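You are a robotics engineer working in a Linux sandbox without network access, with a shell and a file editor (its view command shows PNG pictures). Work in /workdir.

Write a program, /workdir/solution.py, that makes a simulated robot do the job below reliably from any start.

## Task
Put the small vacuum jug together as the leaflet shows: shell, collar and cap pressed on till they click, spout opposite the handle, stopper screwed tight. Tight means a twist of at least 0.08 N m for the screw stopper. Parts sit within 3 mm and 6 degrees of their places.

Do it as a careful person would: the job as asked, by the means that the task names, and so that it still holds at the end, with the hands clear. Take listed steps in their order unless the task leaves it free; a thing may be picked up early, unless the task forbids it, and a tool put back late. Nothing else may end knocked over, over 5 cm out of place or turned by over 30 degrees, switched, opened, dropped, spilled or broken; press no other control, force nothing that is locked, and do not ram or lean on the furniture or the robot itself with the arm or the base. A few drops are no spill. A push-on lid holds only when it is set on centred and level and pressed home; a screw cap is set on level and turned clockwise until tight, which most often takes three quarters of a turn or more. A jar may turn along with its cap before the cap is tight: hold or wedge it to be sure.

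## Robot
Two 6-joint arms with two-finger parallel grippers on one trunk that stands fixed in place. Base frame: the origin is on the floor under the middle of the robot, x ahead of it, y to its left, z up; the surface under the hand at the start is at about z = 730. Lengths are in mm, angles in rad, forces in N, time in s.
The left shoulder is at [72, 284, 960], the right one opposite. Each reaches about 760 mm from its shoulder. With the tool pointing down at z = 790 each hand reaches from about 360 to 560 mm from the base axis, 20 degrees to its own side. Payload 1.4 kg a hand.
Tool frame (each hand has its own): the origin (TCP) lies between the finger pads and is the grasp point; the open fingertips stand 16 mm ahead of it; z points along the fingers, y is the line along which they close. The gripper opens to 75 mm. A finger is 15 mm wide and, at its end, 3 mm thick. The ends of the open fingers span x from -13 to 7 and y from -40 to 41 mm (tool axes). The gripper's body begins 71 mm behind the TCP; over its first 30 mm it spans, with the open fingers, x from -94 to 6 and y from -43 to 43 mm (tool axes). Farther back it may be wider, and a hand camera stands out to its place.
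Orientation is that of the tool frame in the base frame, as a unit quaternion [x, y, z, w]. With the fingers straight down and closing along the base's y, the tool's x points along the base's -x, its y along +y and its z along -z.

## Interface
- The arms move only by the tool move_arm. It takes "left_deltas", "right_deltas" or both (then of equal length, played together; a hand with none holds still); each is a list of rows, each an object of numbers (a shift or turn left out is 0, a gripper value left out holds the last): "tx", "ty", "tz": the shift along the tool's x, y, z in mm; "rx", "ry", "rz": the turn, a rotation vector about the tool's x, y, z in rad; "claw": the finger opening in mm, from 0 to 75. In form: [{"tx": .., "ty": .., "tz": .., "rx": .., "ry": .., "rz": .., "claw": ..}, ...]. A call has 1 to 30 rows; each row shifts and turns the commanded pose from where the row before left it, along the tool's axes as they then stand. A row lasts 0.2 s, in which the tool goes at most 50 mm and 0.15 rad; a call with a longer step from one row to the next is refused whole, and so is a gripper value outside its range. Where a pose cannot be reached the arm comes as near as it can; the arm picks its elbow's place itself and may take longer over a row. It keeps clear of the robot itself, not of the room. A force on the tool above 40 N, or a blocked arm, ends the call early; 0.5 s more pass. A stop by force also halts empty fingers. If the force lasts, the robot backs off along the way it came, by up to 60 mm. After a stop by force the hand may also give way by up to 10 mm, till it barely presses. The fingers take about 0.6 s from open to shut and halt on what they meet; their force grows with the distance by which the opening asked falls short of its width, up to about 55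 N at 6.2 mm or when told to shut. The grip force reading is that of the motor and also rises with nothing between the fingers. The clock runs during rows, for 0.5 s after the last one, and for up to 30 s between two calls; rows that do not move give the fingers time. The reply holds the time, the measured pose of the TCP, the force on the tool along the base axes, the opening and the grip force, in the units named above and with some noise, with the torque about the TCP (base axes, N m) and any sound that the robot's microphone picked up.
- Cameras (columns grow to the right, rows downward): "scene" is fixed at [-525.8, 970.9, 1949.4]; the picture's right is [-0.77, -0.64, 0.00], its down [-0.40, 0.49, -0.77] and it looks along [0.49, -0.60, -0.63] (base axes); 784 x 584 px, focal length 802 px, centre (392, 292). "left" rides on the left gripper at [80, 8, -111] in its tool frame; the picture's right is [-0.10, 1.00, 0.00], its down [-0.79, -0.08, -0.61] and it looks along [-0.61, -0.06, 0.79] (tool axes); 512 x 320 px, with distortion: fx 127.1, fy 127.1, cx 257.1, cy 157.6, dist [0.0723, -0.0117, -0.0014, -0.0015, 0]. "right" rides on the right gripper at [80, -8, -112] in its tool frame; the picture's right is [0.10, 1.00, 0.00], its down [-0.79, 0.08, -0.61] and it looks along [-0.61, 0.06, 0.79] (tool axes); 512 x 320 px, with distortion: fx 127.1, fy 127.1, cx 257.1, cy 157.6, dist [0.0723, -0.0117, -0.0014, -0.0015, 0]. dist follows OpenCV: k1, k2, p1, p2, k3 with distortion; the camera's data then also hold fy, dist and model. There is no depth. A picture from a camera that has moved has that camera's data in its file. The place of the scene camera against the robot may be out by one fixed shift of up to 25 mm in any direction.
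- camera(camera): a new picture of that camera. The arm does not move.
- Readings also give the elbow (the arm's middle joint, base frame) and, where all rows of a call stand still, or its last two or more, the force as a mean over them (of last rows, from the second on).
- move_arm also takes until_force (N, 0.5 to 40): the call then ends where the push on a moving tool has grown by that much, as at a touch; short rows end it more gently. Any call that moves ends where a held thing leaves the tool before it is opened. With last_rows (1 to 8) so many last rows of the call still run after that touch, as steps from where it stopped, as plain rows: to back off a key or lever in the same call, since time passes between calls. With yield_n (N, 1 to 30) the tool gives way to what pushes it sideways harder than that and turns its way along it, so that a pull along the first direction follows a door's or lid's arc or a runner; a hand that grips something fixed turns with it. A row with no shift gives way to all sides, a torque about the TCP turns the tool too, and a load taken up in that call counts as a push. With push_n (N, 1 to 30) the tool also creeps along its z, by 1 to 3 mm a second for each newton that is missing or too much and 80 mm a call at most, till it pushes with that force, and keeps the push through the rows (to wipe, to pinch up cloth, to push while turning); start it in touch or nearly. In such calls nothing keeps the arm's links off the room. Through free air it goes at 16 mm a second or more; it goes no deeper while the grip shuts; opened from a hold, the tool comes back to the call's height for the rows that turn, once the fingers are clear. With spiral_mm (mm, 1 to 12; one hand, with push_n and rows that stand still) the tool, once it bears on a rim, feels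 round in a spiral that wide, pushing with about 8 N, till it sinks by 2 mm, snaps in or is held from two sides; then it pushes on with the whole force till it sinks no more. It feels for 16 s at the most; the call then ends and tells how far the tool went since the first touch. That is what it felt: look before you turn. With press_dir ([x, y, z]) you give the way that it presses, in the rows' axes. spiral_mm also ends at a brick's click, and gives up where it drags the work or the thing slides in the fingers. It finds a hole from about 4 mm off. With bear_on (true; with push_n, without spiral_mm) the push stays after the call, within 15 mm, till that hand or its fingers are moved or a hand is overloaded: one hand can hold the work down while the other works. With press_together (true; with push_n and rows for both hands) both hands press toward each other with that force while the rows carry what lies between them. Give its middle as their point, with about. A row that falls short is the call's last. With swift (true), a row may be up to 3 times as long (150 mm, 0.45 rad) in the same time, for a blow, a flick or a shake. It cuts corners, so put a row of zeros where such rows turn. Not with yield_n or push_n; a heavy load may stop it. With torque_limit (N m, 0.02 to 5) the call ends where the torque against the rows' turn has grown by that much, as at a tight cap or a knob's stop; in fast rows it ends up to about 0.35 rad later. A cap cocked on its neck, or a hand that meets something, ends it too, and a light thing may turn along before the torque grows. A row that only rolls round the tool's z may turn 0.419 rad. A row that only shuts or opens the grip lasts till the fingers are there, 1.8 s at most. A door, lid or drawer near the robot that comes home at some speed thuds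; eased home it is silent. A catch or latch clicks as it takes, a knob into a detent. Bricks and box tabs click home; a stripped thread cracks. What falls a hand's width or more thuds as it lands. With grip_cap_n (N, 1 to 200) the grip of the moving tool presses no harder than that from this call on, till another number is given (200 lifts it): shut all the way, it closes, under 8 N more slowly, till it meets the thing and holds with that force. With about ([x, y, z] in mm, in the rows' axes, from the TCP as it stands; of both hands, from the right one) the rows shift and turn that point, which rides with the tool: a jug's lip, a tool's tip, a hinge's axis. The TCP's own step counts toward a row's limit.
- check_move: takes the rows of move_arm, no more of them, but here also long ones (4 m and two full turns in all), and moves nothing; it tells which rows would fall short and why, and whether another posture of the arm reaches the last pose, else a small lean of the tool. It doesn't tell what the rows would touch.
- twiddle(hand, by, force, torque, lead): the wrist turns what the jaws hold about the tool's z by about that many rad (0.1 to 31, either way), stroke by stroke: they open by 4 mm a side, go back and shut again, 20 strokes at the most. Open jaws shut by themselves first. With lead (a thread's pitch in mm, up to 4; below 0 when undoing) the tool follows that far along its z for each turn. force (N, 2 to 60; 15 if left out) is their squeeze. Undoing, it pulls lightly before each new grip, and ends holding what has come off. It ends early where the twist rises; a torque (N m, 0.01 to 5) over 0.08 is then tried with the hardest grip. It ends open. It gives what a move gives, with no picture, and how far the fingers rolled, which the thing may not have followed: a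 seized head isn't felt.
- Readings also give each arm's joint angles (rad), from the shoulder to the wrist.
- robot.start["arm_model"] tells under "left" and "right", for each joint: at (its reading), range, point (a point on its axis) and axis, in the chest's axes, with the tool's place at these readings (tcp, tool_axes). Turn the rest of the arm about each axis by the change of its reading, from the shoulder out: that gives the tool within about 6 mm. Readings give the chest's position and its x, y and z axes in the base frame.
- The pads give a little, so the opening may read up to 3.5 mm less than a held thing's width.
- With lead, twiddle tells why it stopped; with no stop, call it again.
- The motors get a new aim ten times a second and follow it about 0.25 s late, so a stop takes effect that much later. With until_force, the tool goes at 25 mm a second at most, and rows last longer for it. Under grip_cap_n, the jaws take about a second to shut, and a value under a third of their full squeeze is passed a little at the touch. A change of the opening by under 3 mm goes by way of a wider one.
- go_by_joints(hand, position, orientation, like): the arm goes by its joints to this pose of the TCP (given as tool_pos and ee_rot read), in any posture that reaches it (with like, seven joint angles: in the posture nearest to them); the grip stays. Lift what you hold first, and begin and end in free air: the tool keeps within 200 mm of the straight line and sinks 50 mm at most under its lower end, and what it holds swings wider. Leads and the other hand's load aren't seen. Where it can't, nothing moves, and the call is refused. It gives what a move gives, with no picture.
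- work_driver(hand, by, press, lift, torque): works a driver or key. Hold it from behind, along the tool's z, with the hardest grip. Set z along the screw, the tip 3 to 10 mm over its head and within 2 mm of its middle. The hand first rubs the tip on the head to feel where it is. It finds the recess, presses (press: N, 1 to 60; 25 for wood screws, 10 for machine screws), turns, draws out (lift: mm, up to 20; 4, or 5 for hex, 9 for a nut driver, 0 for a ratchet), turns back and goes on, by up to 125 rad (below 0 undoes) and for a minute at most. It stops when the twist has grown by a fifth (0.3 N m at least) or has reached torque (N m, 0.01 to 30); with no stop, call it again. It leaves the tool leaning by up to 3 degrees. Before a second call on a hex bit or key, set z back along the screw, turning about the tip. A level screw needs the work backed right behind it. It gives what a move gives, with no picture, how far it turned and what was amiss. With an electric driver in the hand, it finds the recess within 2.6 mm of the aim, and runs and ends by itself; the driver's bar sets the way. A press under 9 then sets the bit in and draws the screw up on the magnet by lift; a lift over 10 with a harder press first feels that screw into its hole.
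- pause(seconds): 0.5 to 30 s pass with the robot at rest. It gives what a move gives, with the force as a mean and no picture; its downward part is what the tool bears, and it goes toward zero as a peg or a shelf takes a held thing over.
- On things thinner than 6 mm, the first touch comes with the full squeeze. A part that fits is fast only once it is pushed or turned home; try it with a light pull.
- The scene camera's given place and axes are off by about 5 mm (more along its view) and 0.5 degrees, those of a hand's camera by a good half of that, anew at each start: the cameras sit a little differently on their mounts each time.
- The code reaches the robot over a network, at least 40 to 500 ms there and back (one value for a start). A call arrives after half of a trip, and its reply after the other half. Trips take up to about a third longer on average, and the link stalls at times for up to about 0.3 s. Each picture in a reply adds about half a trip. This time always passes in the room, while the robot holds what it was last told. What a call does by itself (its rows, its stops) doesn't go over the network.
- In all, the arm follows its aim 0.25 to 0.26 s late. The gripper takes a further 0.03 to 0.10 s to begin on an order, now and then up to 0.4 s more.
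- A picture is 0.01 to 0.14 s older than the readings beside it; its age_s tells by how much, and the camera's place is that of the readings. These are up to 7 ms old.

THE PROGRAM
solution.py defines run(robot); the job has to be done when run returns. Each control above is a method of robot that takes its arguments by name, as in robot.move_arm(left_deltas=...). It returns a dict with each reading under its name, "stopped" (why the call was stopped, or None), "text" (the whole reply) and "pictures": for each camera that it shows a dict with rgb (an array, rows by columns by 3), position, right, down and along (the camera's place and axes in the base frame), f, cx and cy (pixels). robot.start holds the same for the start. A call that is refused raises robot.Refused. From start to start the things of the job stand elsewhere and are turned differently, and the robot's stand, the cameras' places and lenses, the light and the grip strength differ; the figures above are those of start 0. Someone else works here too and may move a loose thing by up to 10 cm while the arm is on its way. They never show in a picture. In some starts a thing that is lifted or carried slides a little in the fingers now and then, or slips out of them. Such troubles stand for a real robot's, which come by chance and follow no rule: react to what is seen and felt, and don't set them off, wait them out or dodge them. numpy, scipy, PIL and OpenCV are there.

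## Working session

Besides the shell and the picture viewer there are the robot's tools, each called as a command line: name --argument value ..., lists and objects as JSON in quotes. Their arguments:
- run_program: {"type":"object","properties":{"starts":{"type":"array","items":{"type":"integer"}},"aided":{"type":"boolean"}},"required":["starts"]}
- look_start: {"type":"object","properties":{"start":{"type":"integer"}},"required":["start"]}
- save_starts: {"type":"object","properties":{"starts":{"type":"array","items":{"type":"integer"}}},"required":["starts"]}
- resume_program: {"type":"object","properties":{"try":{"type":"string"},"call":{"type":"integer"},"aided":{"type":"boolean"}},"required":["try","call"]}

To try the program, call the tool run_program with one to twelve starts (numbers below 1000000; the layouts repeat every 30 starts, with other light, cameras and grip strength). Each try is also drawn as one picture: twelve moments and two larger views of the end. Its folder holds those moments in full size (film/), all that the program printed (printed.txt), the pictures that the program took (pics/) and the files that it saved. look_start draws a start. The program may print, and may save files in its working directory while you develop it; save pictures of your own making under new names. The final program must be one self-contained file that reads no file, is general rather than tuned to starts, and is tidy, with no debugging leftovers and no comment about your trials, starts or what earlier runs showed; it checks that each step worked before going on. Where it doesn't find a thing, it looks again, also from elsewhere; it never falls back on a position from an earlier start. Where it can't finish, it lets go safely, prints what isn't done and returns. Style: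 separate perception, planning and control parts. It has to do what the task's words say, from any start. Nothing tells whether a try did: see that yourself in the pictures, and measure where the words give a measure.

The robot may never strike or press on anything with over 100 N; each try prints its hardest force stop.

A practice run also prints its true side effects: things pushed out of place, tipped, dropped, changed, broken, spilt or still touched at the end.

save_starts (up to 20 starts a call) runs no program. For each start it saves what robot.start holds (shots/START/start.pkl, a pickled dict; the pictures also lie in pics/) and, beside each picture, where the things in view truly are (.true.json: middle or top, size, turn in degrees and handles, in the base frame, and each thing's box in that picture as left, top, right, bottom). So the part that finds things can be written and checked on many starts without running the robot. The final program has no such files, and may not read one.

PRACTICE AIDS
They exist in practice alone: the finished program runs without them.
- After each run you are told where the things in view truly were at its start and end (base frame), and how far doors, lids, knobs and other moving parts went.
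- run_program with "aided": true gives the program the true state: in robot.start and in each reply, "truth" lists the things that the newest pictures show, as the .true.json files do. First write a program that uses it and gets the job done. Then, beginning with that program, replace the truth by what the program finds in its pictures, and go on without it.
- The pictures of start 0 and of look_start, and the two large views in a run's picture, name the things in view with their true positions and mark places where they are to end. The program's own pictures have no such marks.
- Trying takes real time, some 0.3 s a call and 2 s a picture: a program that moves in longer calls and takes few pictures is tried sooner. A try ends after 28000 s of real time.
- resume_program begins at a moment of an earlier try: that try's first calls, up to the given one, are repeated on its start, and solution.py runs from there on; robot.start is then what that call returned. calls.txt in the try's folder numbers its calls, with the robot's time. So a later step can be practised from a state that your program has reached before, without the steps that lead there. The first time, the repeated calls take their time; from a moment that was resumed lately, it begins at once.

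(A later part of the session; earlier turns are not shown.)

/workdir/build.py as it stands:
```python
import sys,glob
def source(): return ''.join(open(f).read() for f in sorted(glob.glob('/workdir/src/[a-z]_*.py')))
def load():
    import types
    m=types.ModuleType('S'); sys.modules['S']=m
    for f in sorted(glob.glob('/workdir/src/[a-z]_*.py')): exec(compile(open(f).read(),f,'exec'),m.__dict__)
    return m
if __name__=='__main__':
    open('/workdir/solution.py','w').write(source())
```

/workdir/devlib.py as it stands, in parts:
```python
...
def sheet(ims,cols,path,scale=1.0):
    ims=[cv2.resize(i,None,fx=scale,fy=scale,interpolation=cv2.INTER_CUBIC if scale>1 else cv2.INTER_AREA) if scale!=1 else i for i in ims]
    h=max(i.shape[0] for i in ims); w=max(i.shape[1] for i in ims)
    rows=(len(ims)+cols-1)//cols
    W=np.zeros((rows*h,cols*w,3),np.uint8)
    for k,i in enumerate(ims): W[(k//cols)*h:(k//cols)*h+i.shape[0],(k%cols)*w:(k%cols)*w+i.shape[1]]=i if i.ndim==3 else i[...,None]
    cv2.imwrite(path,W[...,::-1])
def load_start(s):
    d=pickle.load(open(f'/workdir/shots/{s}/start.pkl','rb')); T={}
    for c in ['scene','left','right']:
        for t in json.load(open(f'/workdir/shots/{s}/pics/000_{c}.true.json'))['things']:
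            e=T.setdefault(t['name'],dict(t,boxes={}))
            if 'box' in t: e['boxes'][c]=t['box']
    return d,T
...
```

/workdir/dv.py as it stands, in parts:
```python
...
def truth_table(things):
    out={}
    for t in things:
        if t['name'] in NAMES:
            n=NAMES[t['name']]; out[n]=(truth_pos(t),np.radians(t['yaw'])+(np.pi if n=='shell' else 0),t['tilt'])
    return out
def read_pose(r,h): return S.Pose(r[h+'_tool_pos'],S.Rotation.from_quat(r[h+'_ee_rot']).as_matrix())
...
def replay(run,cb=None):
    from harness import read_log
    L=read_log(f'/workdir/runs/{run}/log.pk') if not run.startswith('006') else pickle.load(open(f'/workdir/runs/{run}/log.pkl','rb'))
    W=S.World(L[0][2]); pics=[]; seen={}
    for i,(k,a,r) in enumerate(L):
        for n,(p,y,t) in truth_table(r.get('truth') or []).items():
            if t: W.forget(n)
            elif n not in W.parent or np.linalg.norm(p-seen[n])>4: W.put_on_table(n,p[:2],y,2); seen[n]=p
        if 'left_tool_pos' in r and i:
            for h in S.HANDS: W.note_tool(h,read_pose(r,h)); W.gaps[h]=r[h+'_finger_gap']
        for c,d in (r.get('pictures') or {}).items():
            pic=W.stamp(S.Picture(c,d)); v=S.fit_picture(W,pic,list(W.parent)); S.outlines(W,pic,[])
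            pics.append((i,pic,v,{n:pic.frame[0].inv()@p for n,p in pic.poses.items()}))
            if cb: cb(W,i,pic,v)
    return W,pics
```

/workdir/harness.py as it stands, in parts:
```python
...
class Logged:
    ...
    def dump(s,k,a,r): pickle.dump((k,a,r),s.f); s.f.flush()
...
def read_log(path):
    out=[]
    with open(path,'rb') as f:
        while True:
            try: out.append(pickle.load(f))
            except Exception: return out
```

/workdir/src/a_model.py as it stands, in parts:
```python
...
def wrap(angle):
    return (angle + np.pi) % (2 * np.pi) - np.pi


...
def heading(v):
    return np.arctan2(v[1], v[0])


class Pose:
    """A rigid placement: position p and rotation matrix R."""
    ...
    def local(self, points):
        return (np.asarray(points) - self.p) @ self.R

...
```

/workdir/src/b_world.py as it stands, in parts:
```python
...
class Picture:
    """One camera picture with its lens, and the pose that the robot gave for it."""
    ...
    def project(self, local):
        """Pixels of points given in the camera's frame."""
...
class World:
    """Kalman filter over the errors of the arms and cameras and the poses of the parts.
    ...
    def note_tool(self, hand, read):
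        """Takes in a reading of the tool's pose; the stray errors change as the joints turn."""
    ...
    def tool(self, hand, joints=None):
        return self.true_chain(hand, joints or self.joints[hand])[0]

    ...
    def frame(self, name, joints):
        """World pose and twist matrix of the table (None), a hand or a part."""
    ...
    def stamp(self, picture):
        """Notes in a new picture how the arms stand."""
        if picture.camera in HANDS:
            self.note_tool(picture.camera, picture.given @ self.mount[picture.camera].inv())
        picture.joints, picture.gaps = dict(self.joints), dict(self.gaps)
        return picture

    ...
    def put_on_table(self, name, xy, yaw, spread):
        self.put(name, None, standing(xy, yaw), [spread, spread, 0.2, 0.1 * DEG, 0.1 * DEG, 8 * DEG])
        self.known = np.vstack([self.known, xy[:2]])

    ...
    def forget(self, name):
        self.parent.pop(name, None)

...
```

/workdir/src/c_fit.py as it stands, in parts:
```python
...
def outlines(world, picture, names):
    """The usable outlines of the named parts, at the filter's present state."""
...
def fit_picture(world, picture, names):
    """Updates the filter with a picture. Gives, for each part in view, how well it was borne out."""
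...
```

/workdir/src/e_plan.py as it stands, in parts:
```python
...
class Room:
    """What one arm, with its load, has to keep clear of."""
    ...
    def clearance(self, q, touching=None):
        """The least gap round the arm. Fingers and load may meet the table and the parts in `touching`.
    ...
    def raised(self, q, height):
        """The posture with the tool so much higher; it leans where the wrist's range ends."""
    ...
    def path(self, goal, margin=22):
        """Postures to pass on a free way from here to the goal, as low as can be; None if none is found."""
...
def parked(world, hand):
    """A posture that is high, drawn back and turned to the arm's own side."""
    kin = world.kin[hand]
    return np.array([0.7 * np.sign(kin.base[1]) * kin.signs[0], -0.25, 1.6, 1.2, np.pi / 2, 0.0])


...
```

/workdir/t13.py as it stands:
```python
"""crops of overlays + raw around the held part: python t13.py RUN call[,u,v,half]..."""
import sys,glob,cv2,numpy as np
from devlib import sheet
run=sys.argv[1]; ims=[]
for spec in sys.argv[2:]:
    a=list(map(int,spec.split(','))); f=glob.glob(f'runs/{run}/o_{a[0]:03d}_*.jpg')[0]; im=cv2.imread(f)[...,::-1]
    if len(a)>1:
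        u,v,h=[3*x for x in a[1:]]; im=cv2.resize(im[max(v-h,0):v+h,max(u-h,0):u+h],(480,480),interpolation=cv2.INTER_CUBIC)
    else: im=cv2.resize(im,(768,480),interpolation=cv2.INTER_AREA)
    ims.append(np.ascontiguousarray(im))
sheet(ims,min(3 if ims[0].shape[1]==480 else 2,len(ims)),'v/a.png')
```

```bash
cd /workdir; grep -E '#|TROUBLE|CRASH|STATE' runs/032_start15/out.txt | sed 's/lean\[[^]]*\]//g' | cut -c1-200
```

```text
[338] STATE s0 t=20
[339] #turn 110 z 934.7 twist 0.08 lag6 0.71 []  foot(346,-4 z730-753 y149 t0) shel(324,2 z742-890 y-16 t0) stop(346,-4 z914-941 y-64 t0)
[340] #turn 130 z 935.2 twist 0.08 lag6 0.37 []  foot(346,-4 z730-753 y149 t0) shel(324,2 z742-890 y-16 t0) stop(346,-4 z914-941 y-84 t0)
[341] #turn 150 z 934.6 twist 0.06 lag6 0.32 []  foot(346,-4 z730-753 y149 t0) shel(324,2 z742-890 y-16 t0) stop(346,-4 z914-941 y-104 t0)
[342] #turn 170 z 933.7 twist 0.02 lag6 0.46 []  foot(346,-4 z730-753 y149 t0) shel(324,2 z742-890 y-16 t0) stop(346,-4 z914-941 y-124 t0)
[343] #turn 190 z 933.5 twist 0.09 lag6 0.33 []  foot(346,-4 z730-753 y149 t0) shel(324,2 z742-890 y-16 t0) stop(346,-4 z913-940 y-144 t0)
[344] #turn 210 z 934.0 twist 0.09 lag6 0.34 []  foot(346,-4 z730-753 y149 t0) shel(324,2 z742-890 y-16 t0) stop(346,-4 z913-940 y-164 t0)
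[345] #turn 230 z 933.3 twist 0.08 lag6 0.50 []  foot(346,-4 z730-753 y149 t0) shel(324,2 z742-890 y-16 t0) stop(346,-4 z913-940 y176 t0)
[346] #turn 250 z 932.8 twist 0.05 lag6 0.16 []  foot(346,-4 z730-753 y149 t0) shel(324,2 z742-890 y-16 t0) stop(346,-4 z913-940 y156 t0)
[353] STATE s1 t=68
[354] #turn 270 z 933.8 twist 0.11 lag6 0.40 []  foot(345,-4 z730-753 y149 t0) shel(324,2 z742-890 y-17 t0) stop(345,-5 z912-940 y136 t0)
[355] #turn 290 z 932.8 twist 0.08 lag6 0.38 []  foot(346,-4 z730-753 y148 t0) shel(324,2 z742-890 y-17 t0) stop(345,-4 z912-939 y116 t0)
[356] #turn 310 z 932.1 twist 0.07 lag6 0.59 []  foot(345,-4 z730-753 y148 t0) shel(324,2 z742-890 y-17 t0) stop(345,-4 z912-939 y96 t0)
[357] #turn 330 z 932.1 twist 0.08 lag6 0.26 []  foot(345,-4 z730-753 y148 t0) shel(324,2 z742-890 y-17 t0) stop(345,-4 z912-939 y76 t0)
[358] #turn 350 z 931.9 twist 0.11 lag6 0.34 []  foot(345,-4 z730-753 y148 t0) shel(324,2 z742-890 y-17 t0) stop(345,-4 z911-939 y56 t0)
[359] #turn 370 z 931.8 twist 0.10 lag6 0.55 []  foot(345,-4 z730-753 y148 t0) shel(324,2 z742-890 y-17 t0) stop(346,-4 z911-938 y36 t0)
[360] #turn 390 z 931.4 twist 0.07 lag6 0.25 []  foot(345,-4 z730-753 y148 t0) shel(324,2 z742-890 y-17 t0) stop(345,-4 z911-938 y16 t0)
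[361] #turn 410 z 931.3 twist 0.08 lag6 0.50 []  foot(345,-4 z730-753 y148 t0) shel(324,2 z742-890 y-17 t0) stop(346,-4 z911-938 y-4 t0)
[370] STATE s2 t=123
[371] #turn 430 z 932.0 twist 0.08 lag6 0.46 []  foot(345,-4 z730-753 y148 t0) shel(324,2 z742-890 y-17 t0) stop(345,-4 z911-938 y-24 t0)
[372] #turn 450 z 931.5 twist 0.09 lag6 0.54 []  foot(345,-4 z730-753 y148 t0) shel(324,2 z742-890 y-17 t0) stop(345,-4 z910-938 y-44 t0)
[373] #turn 470 z 931.3 twist 0.05 lag6 0.20 []  foot(345,-4 z730-753 y148 t0) shel(324,2 z742-890 y-17 t0) stop(345,-4 z910-937 y-64 t0)
[374] #turn 490 z 930.9 twist 0.06 lag6 0.55 []  foot(345,-4 z730-753 y148 t0) shel(324,2 z742-890 y-17 t0) stop(345,-4 z910-937 y-84 t0)
[375] #turn 510 z 930.6 twist 0.10 lag6 0.32 []  foot(345,-4 z730-753 y148 t0) shel(324,2 z742-890 y-17 t0) stop(345,-4 z910-937 y-104 t0)
[376] #turn 530 z 930.5 twist 0.08 lag6 0.31 []  foot(345,-4 z730-753 y148 t0) shel(324,2 z742-890 y-17 t0) stop(345,-4 z910-937 y-124 t0)
[377] #turn 550 z 930.4 twist 0.13 lag6 0.87 []  foot(345,-4 z730-753 y148 t0) shel(324,2 z742-890 y-17 t0) stop(345,-4 z909-936 y-144 t0)
[378] #turn 570 z 929.9 twist 0.35 lag6 1.87 []  foot(345,-3 z730-753 y144 t0) shel(324,5 z742-890 y-22 t0) stop(345,-3 z909-936 y-162 t0)
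```

```bash
cd /workdir
grep -E "look" runs/022_start15/out.txt | grep -E "^\[(20[5-9]|21[0-9]|22[0-9]|23[0-9])\]" | cut -c1-90; rm -f v/a.png; python t13.py 022_start15 $(ls runs/022_start15 | grep -E 'o_(20[8-9]|21[0-9]|221|237|238)' | cut -c3-5 | sed 's/^0*//')
```

```text
[205]   look right seal 0.82/1.0 shel 0.71/0.6  off[-1.5 -1.8 1.2] lean[-0.7 0.2] | true [
[206]   look left foot 0.63/0.2 seal 0.91/0.7 shel 0.62/0.6  off[-0.7 -0.6 -0.1] lean[-0.0
[209]   look right foot 0.98/0.2 shel 0.78/0.2 coll 0.43/1.0  | true [358.0 -157.0 750.0] 
[212]   look right foot 0.99/0.2 shel 0.77/0.2 coll 0.34/0.9  | true [358.0 -157.0 750.0] 
[216]   look right shel 0.77/0.1 coll 0.36/1.0  pinch[1.4 -0.2 31.3] | true [358.0 -157.0 
[220]   look right foot 0.71/0.1 shel 0.57/0.5 coll 0.57/1.0  off[-2.3 1.1 38.0] lean[1.6 
[221]   look left foot 0.81/0.2 seal 0.96/0.5 shel 0.59/0.5 coll 0.70/0.8  off[-1.8 1.0 37
[224]   look right foot 0.52/0.1 shel 0.65/0.5 coll 0.55/1.0  off[0.4 1.7 30.3] lean[-1.6 
[225]   look left foot 0.82/0.2 seal 0.95/0.3 shel 0.57/0.5 coll 0.62/0.8  off[0.0 1.8 31.
[237]   look right shel 0.58/0.4 coll 0.63/0.9  off[-0.9 -0.1 -0.3] lean[-0.5 0.2] | true 
[238]   look left foot 0.75/0.2 shel 0.53/0.4 coll 0.69/1.0  off[-0.1 -0.4 0.1] lean[-0.3 
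```

View /workdir/v/a.png

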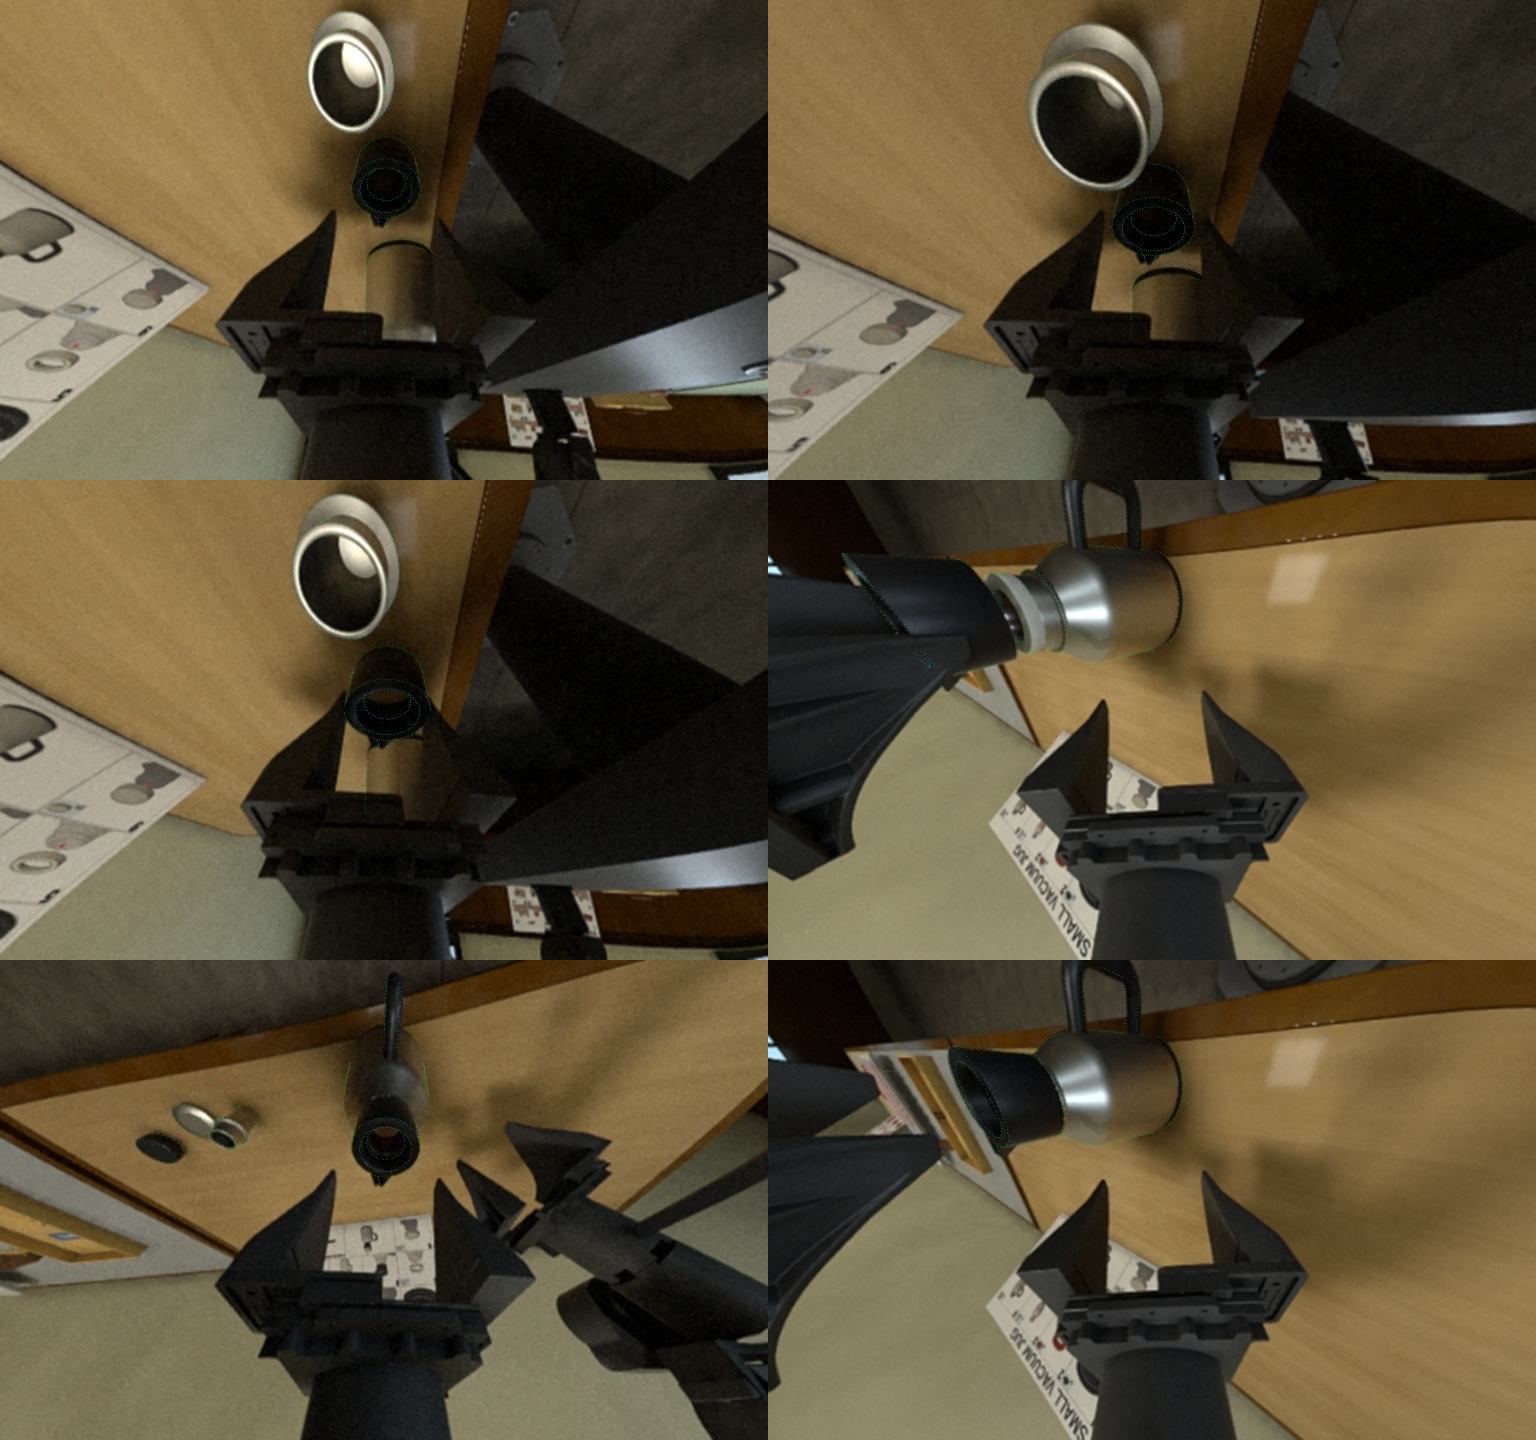

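```bash
cd /workdir; cat > t15.py <<'E'
from dv import *
from S import *
import sys
views=[]
for run in ('022_start15','022_start3','022_start27')+tuple(sorted(__import__('os').path.basename(p) for p in __import__('glob').glob('runs/006_*'))):
    st={'ok':True,'yaw':None}
    from harness import read_log
    L=read_log(f'runs/{run}/log.pk') if not run.startswith('006') else pickle.load(open(f'runs/{run}/log.pkl','rb'))
    W=World(L[0][2]); seen={}; yaws={}
    for i,(k,a,r) in enumerate(L):
        stop=False
        for n,(p,y,t) in truth_table(r.get('truth') or []).items():
            if t or p[2]>TABLE+90 or (n in seen and np.linalg.norm(p-seen[n])>4): W.forget(n); seen[n]=p*0+1e4
            elif n not in seen: W.put_on_table(n,p[:2],y,2); seen[n]=p; yaws[n]=y
        if 'left_tool_pos' in r and i:
            for h in HANDS: W.note_tool(h,read_pose(r,h)); W.gaps[h]=r[h+'_finger_gap']
        for c,d in (r.get('pictures') or {}).items():
            if not W.parent: continue
            pic=W.stamp(Picture(c,d)); v=fit_picture(W,pic,list(W.parent)); outlines(W,pic,[])
            if 'collar' in v and v['collar'][0]>.3 and v['collar'][1]>.7:
                P=Pose(pic.poses['collar'].p,rot(UP*yaws['collar'])); cam=P.inv()@pic.frame[0]
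                views.append((run,i,c,d,cam,wrap(pic.poses['collar'].yaw-yaws['collar'])/DEG))
pickle.dump([(a,b,c,d,(e.p,e.R),f) for a,b,c,d,e,f in views],open('v/collar_views.pk','wb'))
for v in views:
    e=v[4].p-UP*41; dist=np.linalg.norm(e)
    if dist<260: print(v[0],v[1],v[2],'d %d az %d el %d yawerr %.1f'%(dist,heading(e)/DEG,np.arcsin(e[2]/dist)/DEG,v[5]),end=' | ')
E
time python t15.py
```

```text
022_start15 54 right d 218 az 88 el 29 yawerr 4.8 | 022_start15 58 right d 219 az 88 el 29 yawerr 4.8 | 022_start15 68 right d 219 az 88 el 29 yawerr 4.8 | 022_start15 131 right d 216 az 112 el 35 yawerr 4.6 | 022_start15 137 right d 216 az 112 el 35 yawerr 4.5 | 022_start15 146 right d 217 az 112 el 35 yawerr 4.5 | 022_start15 152 right d 217 az 112 el 35 yawerr 4.5 | 022_start15 158 right d 217 az 112 el 35 yawerr 4.5 | 022_start15 164 right d 217 az 112 el 35 yawerr 4.5 | 022_start15 178 right d 218 az 112 el 35 yawerr 4.5 | 022_start15 209 right d 171 az -171 el 55 yawerr 4.5 | 022_start15 212 right d 138 az -171 el 44 yawerr 4.6 | 022_start3 33 right d 101 az 82 el 11 yawerr 0.2 | 022_start3 37 right d 102 az 82 el 10 yawerr 0.2 | 022_start3 51 right d 102 az 81 el 9 yawerr 0.3 | 022_start3 95 right d 238 az 128 el 38 yawerr 0.2 | 022_start3 101 right d 237 az 128 el 38 yawerr 0.2 | 022_start3 116 right d 236 az 128 el 38 yawerr 0.2 | 022_start3 150 left d 174 az -19 el 55 yawerr 0.3 | 022_start3 153 left d 139 az -20 el 45 yawerr 0.4 | 006_start25 81 right d 191 az -116 el 53 yawerr 2.8 | 006_start25 85 right d 218 az 52 el 79 yawerr 2.8 | 006_start25 89 right d 204 az -14 el 80 yawerr 2.8 | 006_start25 93 right d 219 az 24 el 59 yawerr 2.9 | 006_start25 113 right d 234 az -85 el 70 yawerr 2.9 | 006_start25 125 right d 214 az -160 el 47 yawerr 3.0 | 006_start25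 137 right d 247 az -123 el 69 yawerr 3.0 | 006_start55 81 right d 197 az -114 el 51 yawerr 2.1 | 006_start55 85 right d 222 az 36 el 80 yawerr 2.1 | 006_start55 89 right d 208 az -27 el 80 yawerr 2.2 | 006_start55 93 right d 226 az 20 el 60 yawerr 2.3 | 006_start55 113 right d 240 az -86 el 68 yawerr 2.3 | 006_start55 117 right d 247 az 72 el 56 yawerr 2.3 | 006_start55 125 right d 221 az -159 el 46 yawerr 2.4 | 006_start55 137 right d 253 az -123 el 68 yawerr 2.5 | 006_start85 81 right d 195 az -113 el 52 yawerr -6.0 | 006_start85 85 right d 226 az 44 el 79 yawerr -6.0 | 006_start85 89 right d 210 az -20 el 80 yawerr -6.0 | 006_start85 93 right d 225 az 22 el 60 yawerr -6.0 | 006_start85 113 right d 239 az -85 el 70 yawerr -5.9 | 006_start85 117 right d 249 az 73 el 55 yawerr -5.9 | 006_start85 125 right d 220 az -158 el 47 yawerr -5.8 | 006_start85 137 right d 251 az -122 el 69 yawerr -5.8 | 
real	1m31.628s
user	2m53.899s
sys	0m1.282s
```

```bash
cd /workdir; cat > t16.py <<'E'
from dv import *
from S import *
V=pickle.load(open('v/collar_views.pk','rb')); ims=[]
def warp(v,plane):
    pic=Picture(v[2],v[3]); cam=Pose(*v[4]); px=10
    x=np.arange(15,55,1/px)
    if plane=='top': y=np.arange(20,-20,-1/px); X=np.stack(np.broadcast_arrays(x[None],y[:,None],41.),-1)
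    else: z=np.arange(52,12,-1/px); X=np.stack(np.broadcast_arrays(x[None],0.,z[:,None]),-1)
    im=cv2.remap(pic.rgb,pic.project(cam.local(X)).astype('f4'),None,cv2.INTER_CUBIC)
    im=(255*np.clip(im/max(np.percentile(im,99),60),0,1)**.6).astype('u1')
    for k in range(0,400,50): im[k,::6]=im[::6,k]=(0,255,0)
    e=cam.p-UP*41; cv2.putText(im,'%s az%d el%d d%d'%(plane,heading(e)/DEG,np.arcsin(e[2]/np.linalg.norm(e))/DEG,np.linalg.norm(e)),(3,15),0,.5,(255,0,0))
    return im
get=lambda r,i:[v for v in V if v[0]==r and v[1]==i][0]
for r,i,p in (('022_start3',33,'side'),('022_start3',51,'side'),('022_start15',54,'side'),('022_start15',131,'side'),('022_start15',209,'top'),('022_start15',212,'top'),('006_start25',85,'top'),('006_start85',89,'top'),('006_start25',81,'top'),('006_start25',113,'top'),('022_start3',150,'top'),('006_start55',125,'top')): ims.append(warp(get(r,i),p))
sheet(ims,4,'v/a.png')
E
rm -f v/a.png; python t16.py
```

```text
(no output)
```

View /workdir/v/a.png

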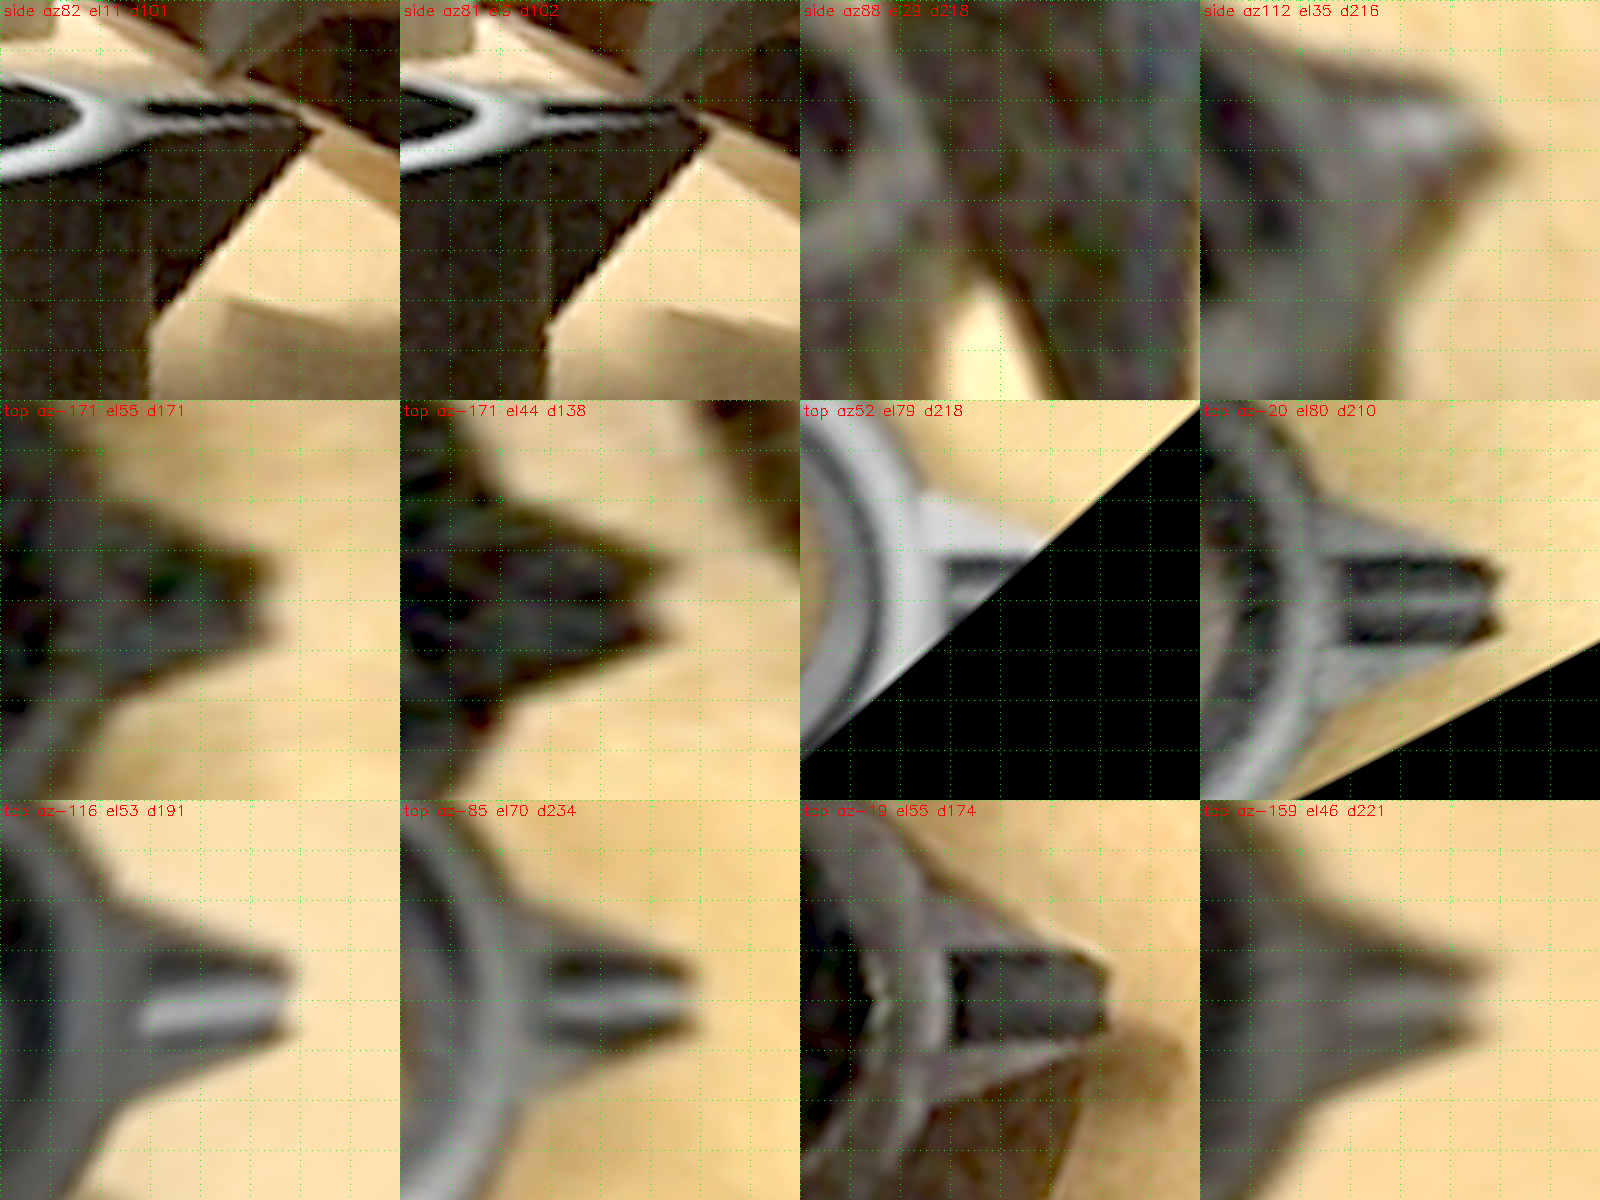

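```bash
cd /workdir
tail -12 runs/022_start3/out.txt | cut -c1-170; cat > t17.py <<'E'
from dv import *
from S import *
d,arms,n=pickle.load(open('runs/022_start3/state_trouble.pk','rb')); W=d['world']
for h in HANDS: print(h,W.joints[h].q/DEG,W.tool(h).p,Room(W,h).clearance(W.joints[h].q))
R=Room(W,'right'); q=W.joints['right'].q
print([round(R.clearance(R.raised(q,z))) for z in (0,20,50,100,150,200)], R.path(parked(W,'right')) is not None)
E
python t17.py
```

```text
[149] take/go/travel l [299.0 3.2 811.0] F [1.6 -1.8 1.3] gap 74.6  
[150]   look left foot 1.00/0.2 seal 0.83/0.8 shel 0.83/0.3 coll 0.56/1.0  | true [291.0 5.0 750.0] z[730.0 771.0] tilt 0 err [-0.2 -0.6 0.5]
[151] take/line l [300.8 3.1 771.7] F [-0.2 -1.0 2.5] gap 74.6  
[152] take/settle/sway l [300.3 3.8 766.2] F [1.0 0.0 -0.7] gap 74.6  
[153]   look left foot 0.96/0.1 infu 0.00/0.2 shel 0.73/0.3 coll 0.47/1.0  | true [291.0 5.0 750.0] z[730.0 771.0] tilt 0 err [-0.2 -0.6 0.5]
[154] take/settle/sway l [298.9 4.7 761.1] F [-0.6 0.5 -0.8] gap 74.6  
[155] take/fingers l [299.1 4.7 761.2] F [-0.3 1.2 0.5] gap 58.0  
[156] take l [299.1 4.4 787.9] F [-0.6 -0.6 -3.3] gap 58.0  
[157]   look left foot 1.00/0.2 seal 0.76/0.4 infu 0.00/0.5 shel 0.82/0.3 coll 0.43/1.0  pinch[0.1 0.0 30.7] | true [291.0 5.0 777.0] z[757.0 798.0] tilt 0 err [-1.1 -0.4
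[158] bring/go/travel l  off[0.6 2.2 39.1] lean[0.1 0.0] F [6.7 -4.1 1.9] gap 58.0  
[158] TROUBLE no free way for the right arm
[158] STATE trouble t=305
left [ 28.04  33.47  65.69  69.64  86.   -23.06] [440.2  109.41 954.21] 13.923012511763254
right [-40.42 -14.37  91.3   68.78  90.11  -0.17] [ 268.08 -481.17 1105.98] 178.02700485033472
[178, 178, 178, 178, 178, 178] True
```

```bash
cd /workdir; cat > t18.py <<'E'
from dv import *
from S import *
import json
ims=[]
for s in (1,4,9,14,22,26):
    st=load_start(s); pic=Picture('scene',st['pictures']['scene'])
    x=np.arange(850,100,-1.6); y=np.arange(620,-620,-1.6)
    c=pic.project(pic.given.local(np.array([[a,b,z] for a in (200,760) for b in (-480,580) for z in (730,880)],float)))
    lo=np.maximum(c.min(0).astype(int)-5,0); hi=c.max(0).astype(int)+5
    im=pic.rgb[lo[1]:hi[1],lo[0]:hi[0]]; k=min(780/im.shape[1],500/im.shape[0]); im=cv2.resize(im,None,fx=k,fy=k,interpolation=cv2.INTER_CUBIC)
    o=np.zeros((500,780,3),'u1'); o[:im.shape[0],:im.shape[1]]=im; ims.append(o); print(s,pic.given.p,k)
sheet(ims,2,'v/a.png')
E
rm -f v/a.png; python t18.py; cat devlib.py | head -30
```

```text
import numpy as np, pickle, cv2, json
from scipy.spatial.transform import Rotation as Rot
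def sheet(ims,cols,path,scale=1.0):
    ims=[cv2.resize(i,None,fx=scale,fy=scale,interpolation=cv2.INTER_CUBIC if scale>1 else cv2.INTER_AREA) if scale!=1 else i for i in ims]
    h=max(i.shape[0] for i in ims); w=max(i.shape[1] for i in ims)
    rows=(len(ims)+cols-1)//cols
    W=np.zeros((rows*h,cols*w,3),np.uint8)
    for k,i in enumerate(ims): W[(k//cols)*h:(k//cols)*h+i.shape[0],(k%cols)*w:(k%cols)*w+i.shape[1]]=i if i.ndim==3 else i[...,None]
    cv2.imwrite(path,W[...,::-1])
def load_start(s):
    d=pickle.load(open(f'/workdir/shots/{s}/start.pkl','rb')); T={}
    for c in ['scene','left','right']:
        for t in json.load(open(f'/workdir/shots/{s}/pics/000_{c}.true.json'))['things']:
            e=T.setdefault(t['name'],dict(t,boxes={}))
            if 'box' in t: e['boxes'][c]=t['box']
    return d,T
def rect_view(pic,target,half,n=300):
    """virtual upright camera looking at target; half = half width in mm at the target"""
    C=np.array(pic['position'],float); a=np.array(target,float)-C; D=np.linalg.norm(a); a/=D
    r=np.cross(a,[0,0,1.]); r/=np.linalg.norm(r); dn=np.cross(a,r)
    g=(np.arange(n)-(n-1)/2)*2*half/n
    P=np.array(target)+g[None,:,None]*r+g[:,None,None]*dn
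    Rm=np.array([pic['right'],pic['down'],pic['along']]); q=(P-C)@Rm.T
    x=q[...,0]/q[...,2]; y=q[...,1]/q[...,2]
    if 'dist' in pic:
        k1,k2,p1,p2,k3=pic['dist']; r2=x*x+y*y; f=1+k1*r2+k2*r2*r2
        x,y=x*f+2*p1*x*y+p2*(r2+2*x*x), y*f+p1*(r2+2*y*y)+2*p2*x*y
    im=cv2.remap(pic['rgb'],(x*pic['f']+pic['cx']).astype('f4'),(y*pic['f']+pic['cy']).astype('f4'),cv2.INTER_CUBIC)
    return im,np.degrees(np.arcsin(-a[2])),DTraceback (most recent call last):
  File "/workdir/t18.py", line 6, in <module>
    st=load_start(s); pic=Picture('scene',st['pictures']['scene'])
                                          ~~^^^^^^^^^^^^
TypeError: tuple indices must be integers or slices, not str
```

View /workdir/v/a.png

```text
The path /workdir/v/a.png does not exist. Please provide a valid path.
```

```bash
cd /workdir; sed -i 's/st=load_start(s);/st=load_start(s)[0];/' t18.py; python t18.py
```

```text
1 [-106.8 -935.8 2100.1] 1.0183299389002036
4 [  41.4 -941.1 1500.1] 1.0729613733905579
9 [ 238.  -677.8 1435.8] 0.9960159362549801
14 [  24.8  917.2 2201.4] 1.0416666666666667
22 [ 255.2  523.2 1582.9] 0.9633911368015414
26 [ 147.2 -977.9 1117.2] 1.3197969543147208
```

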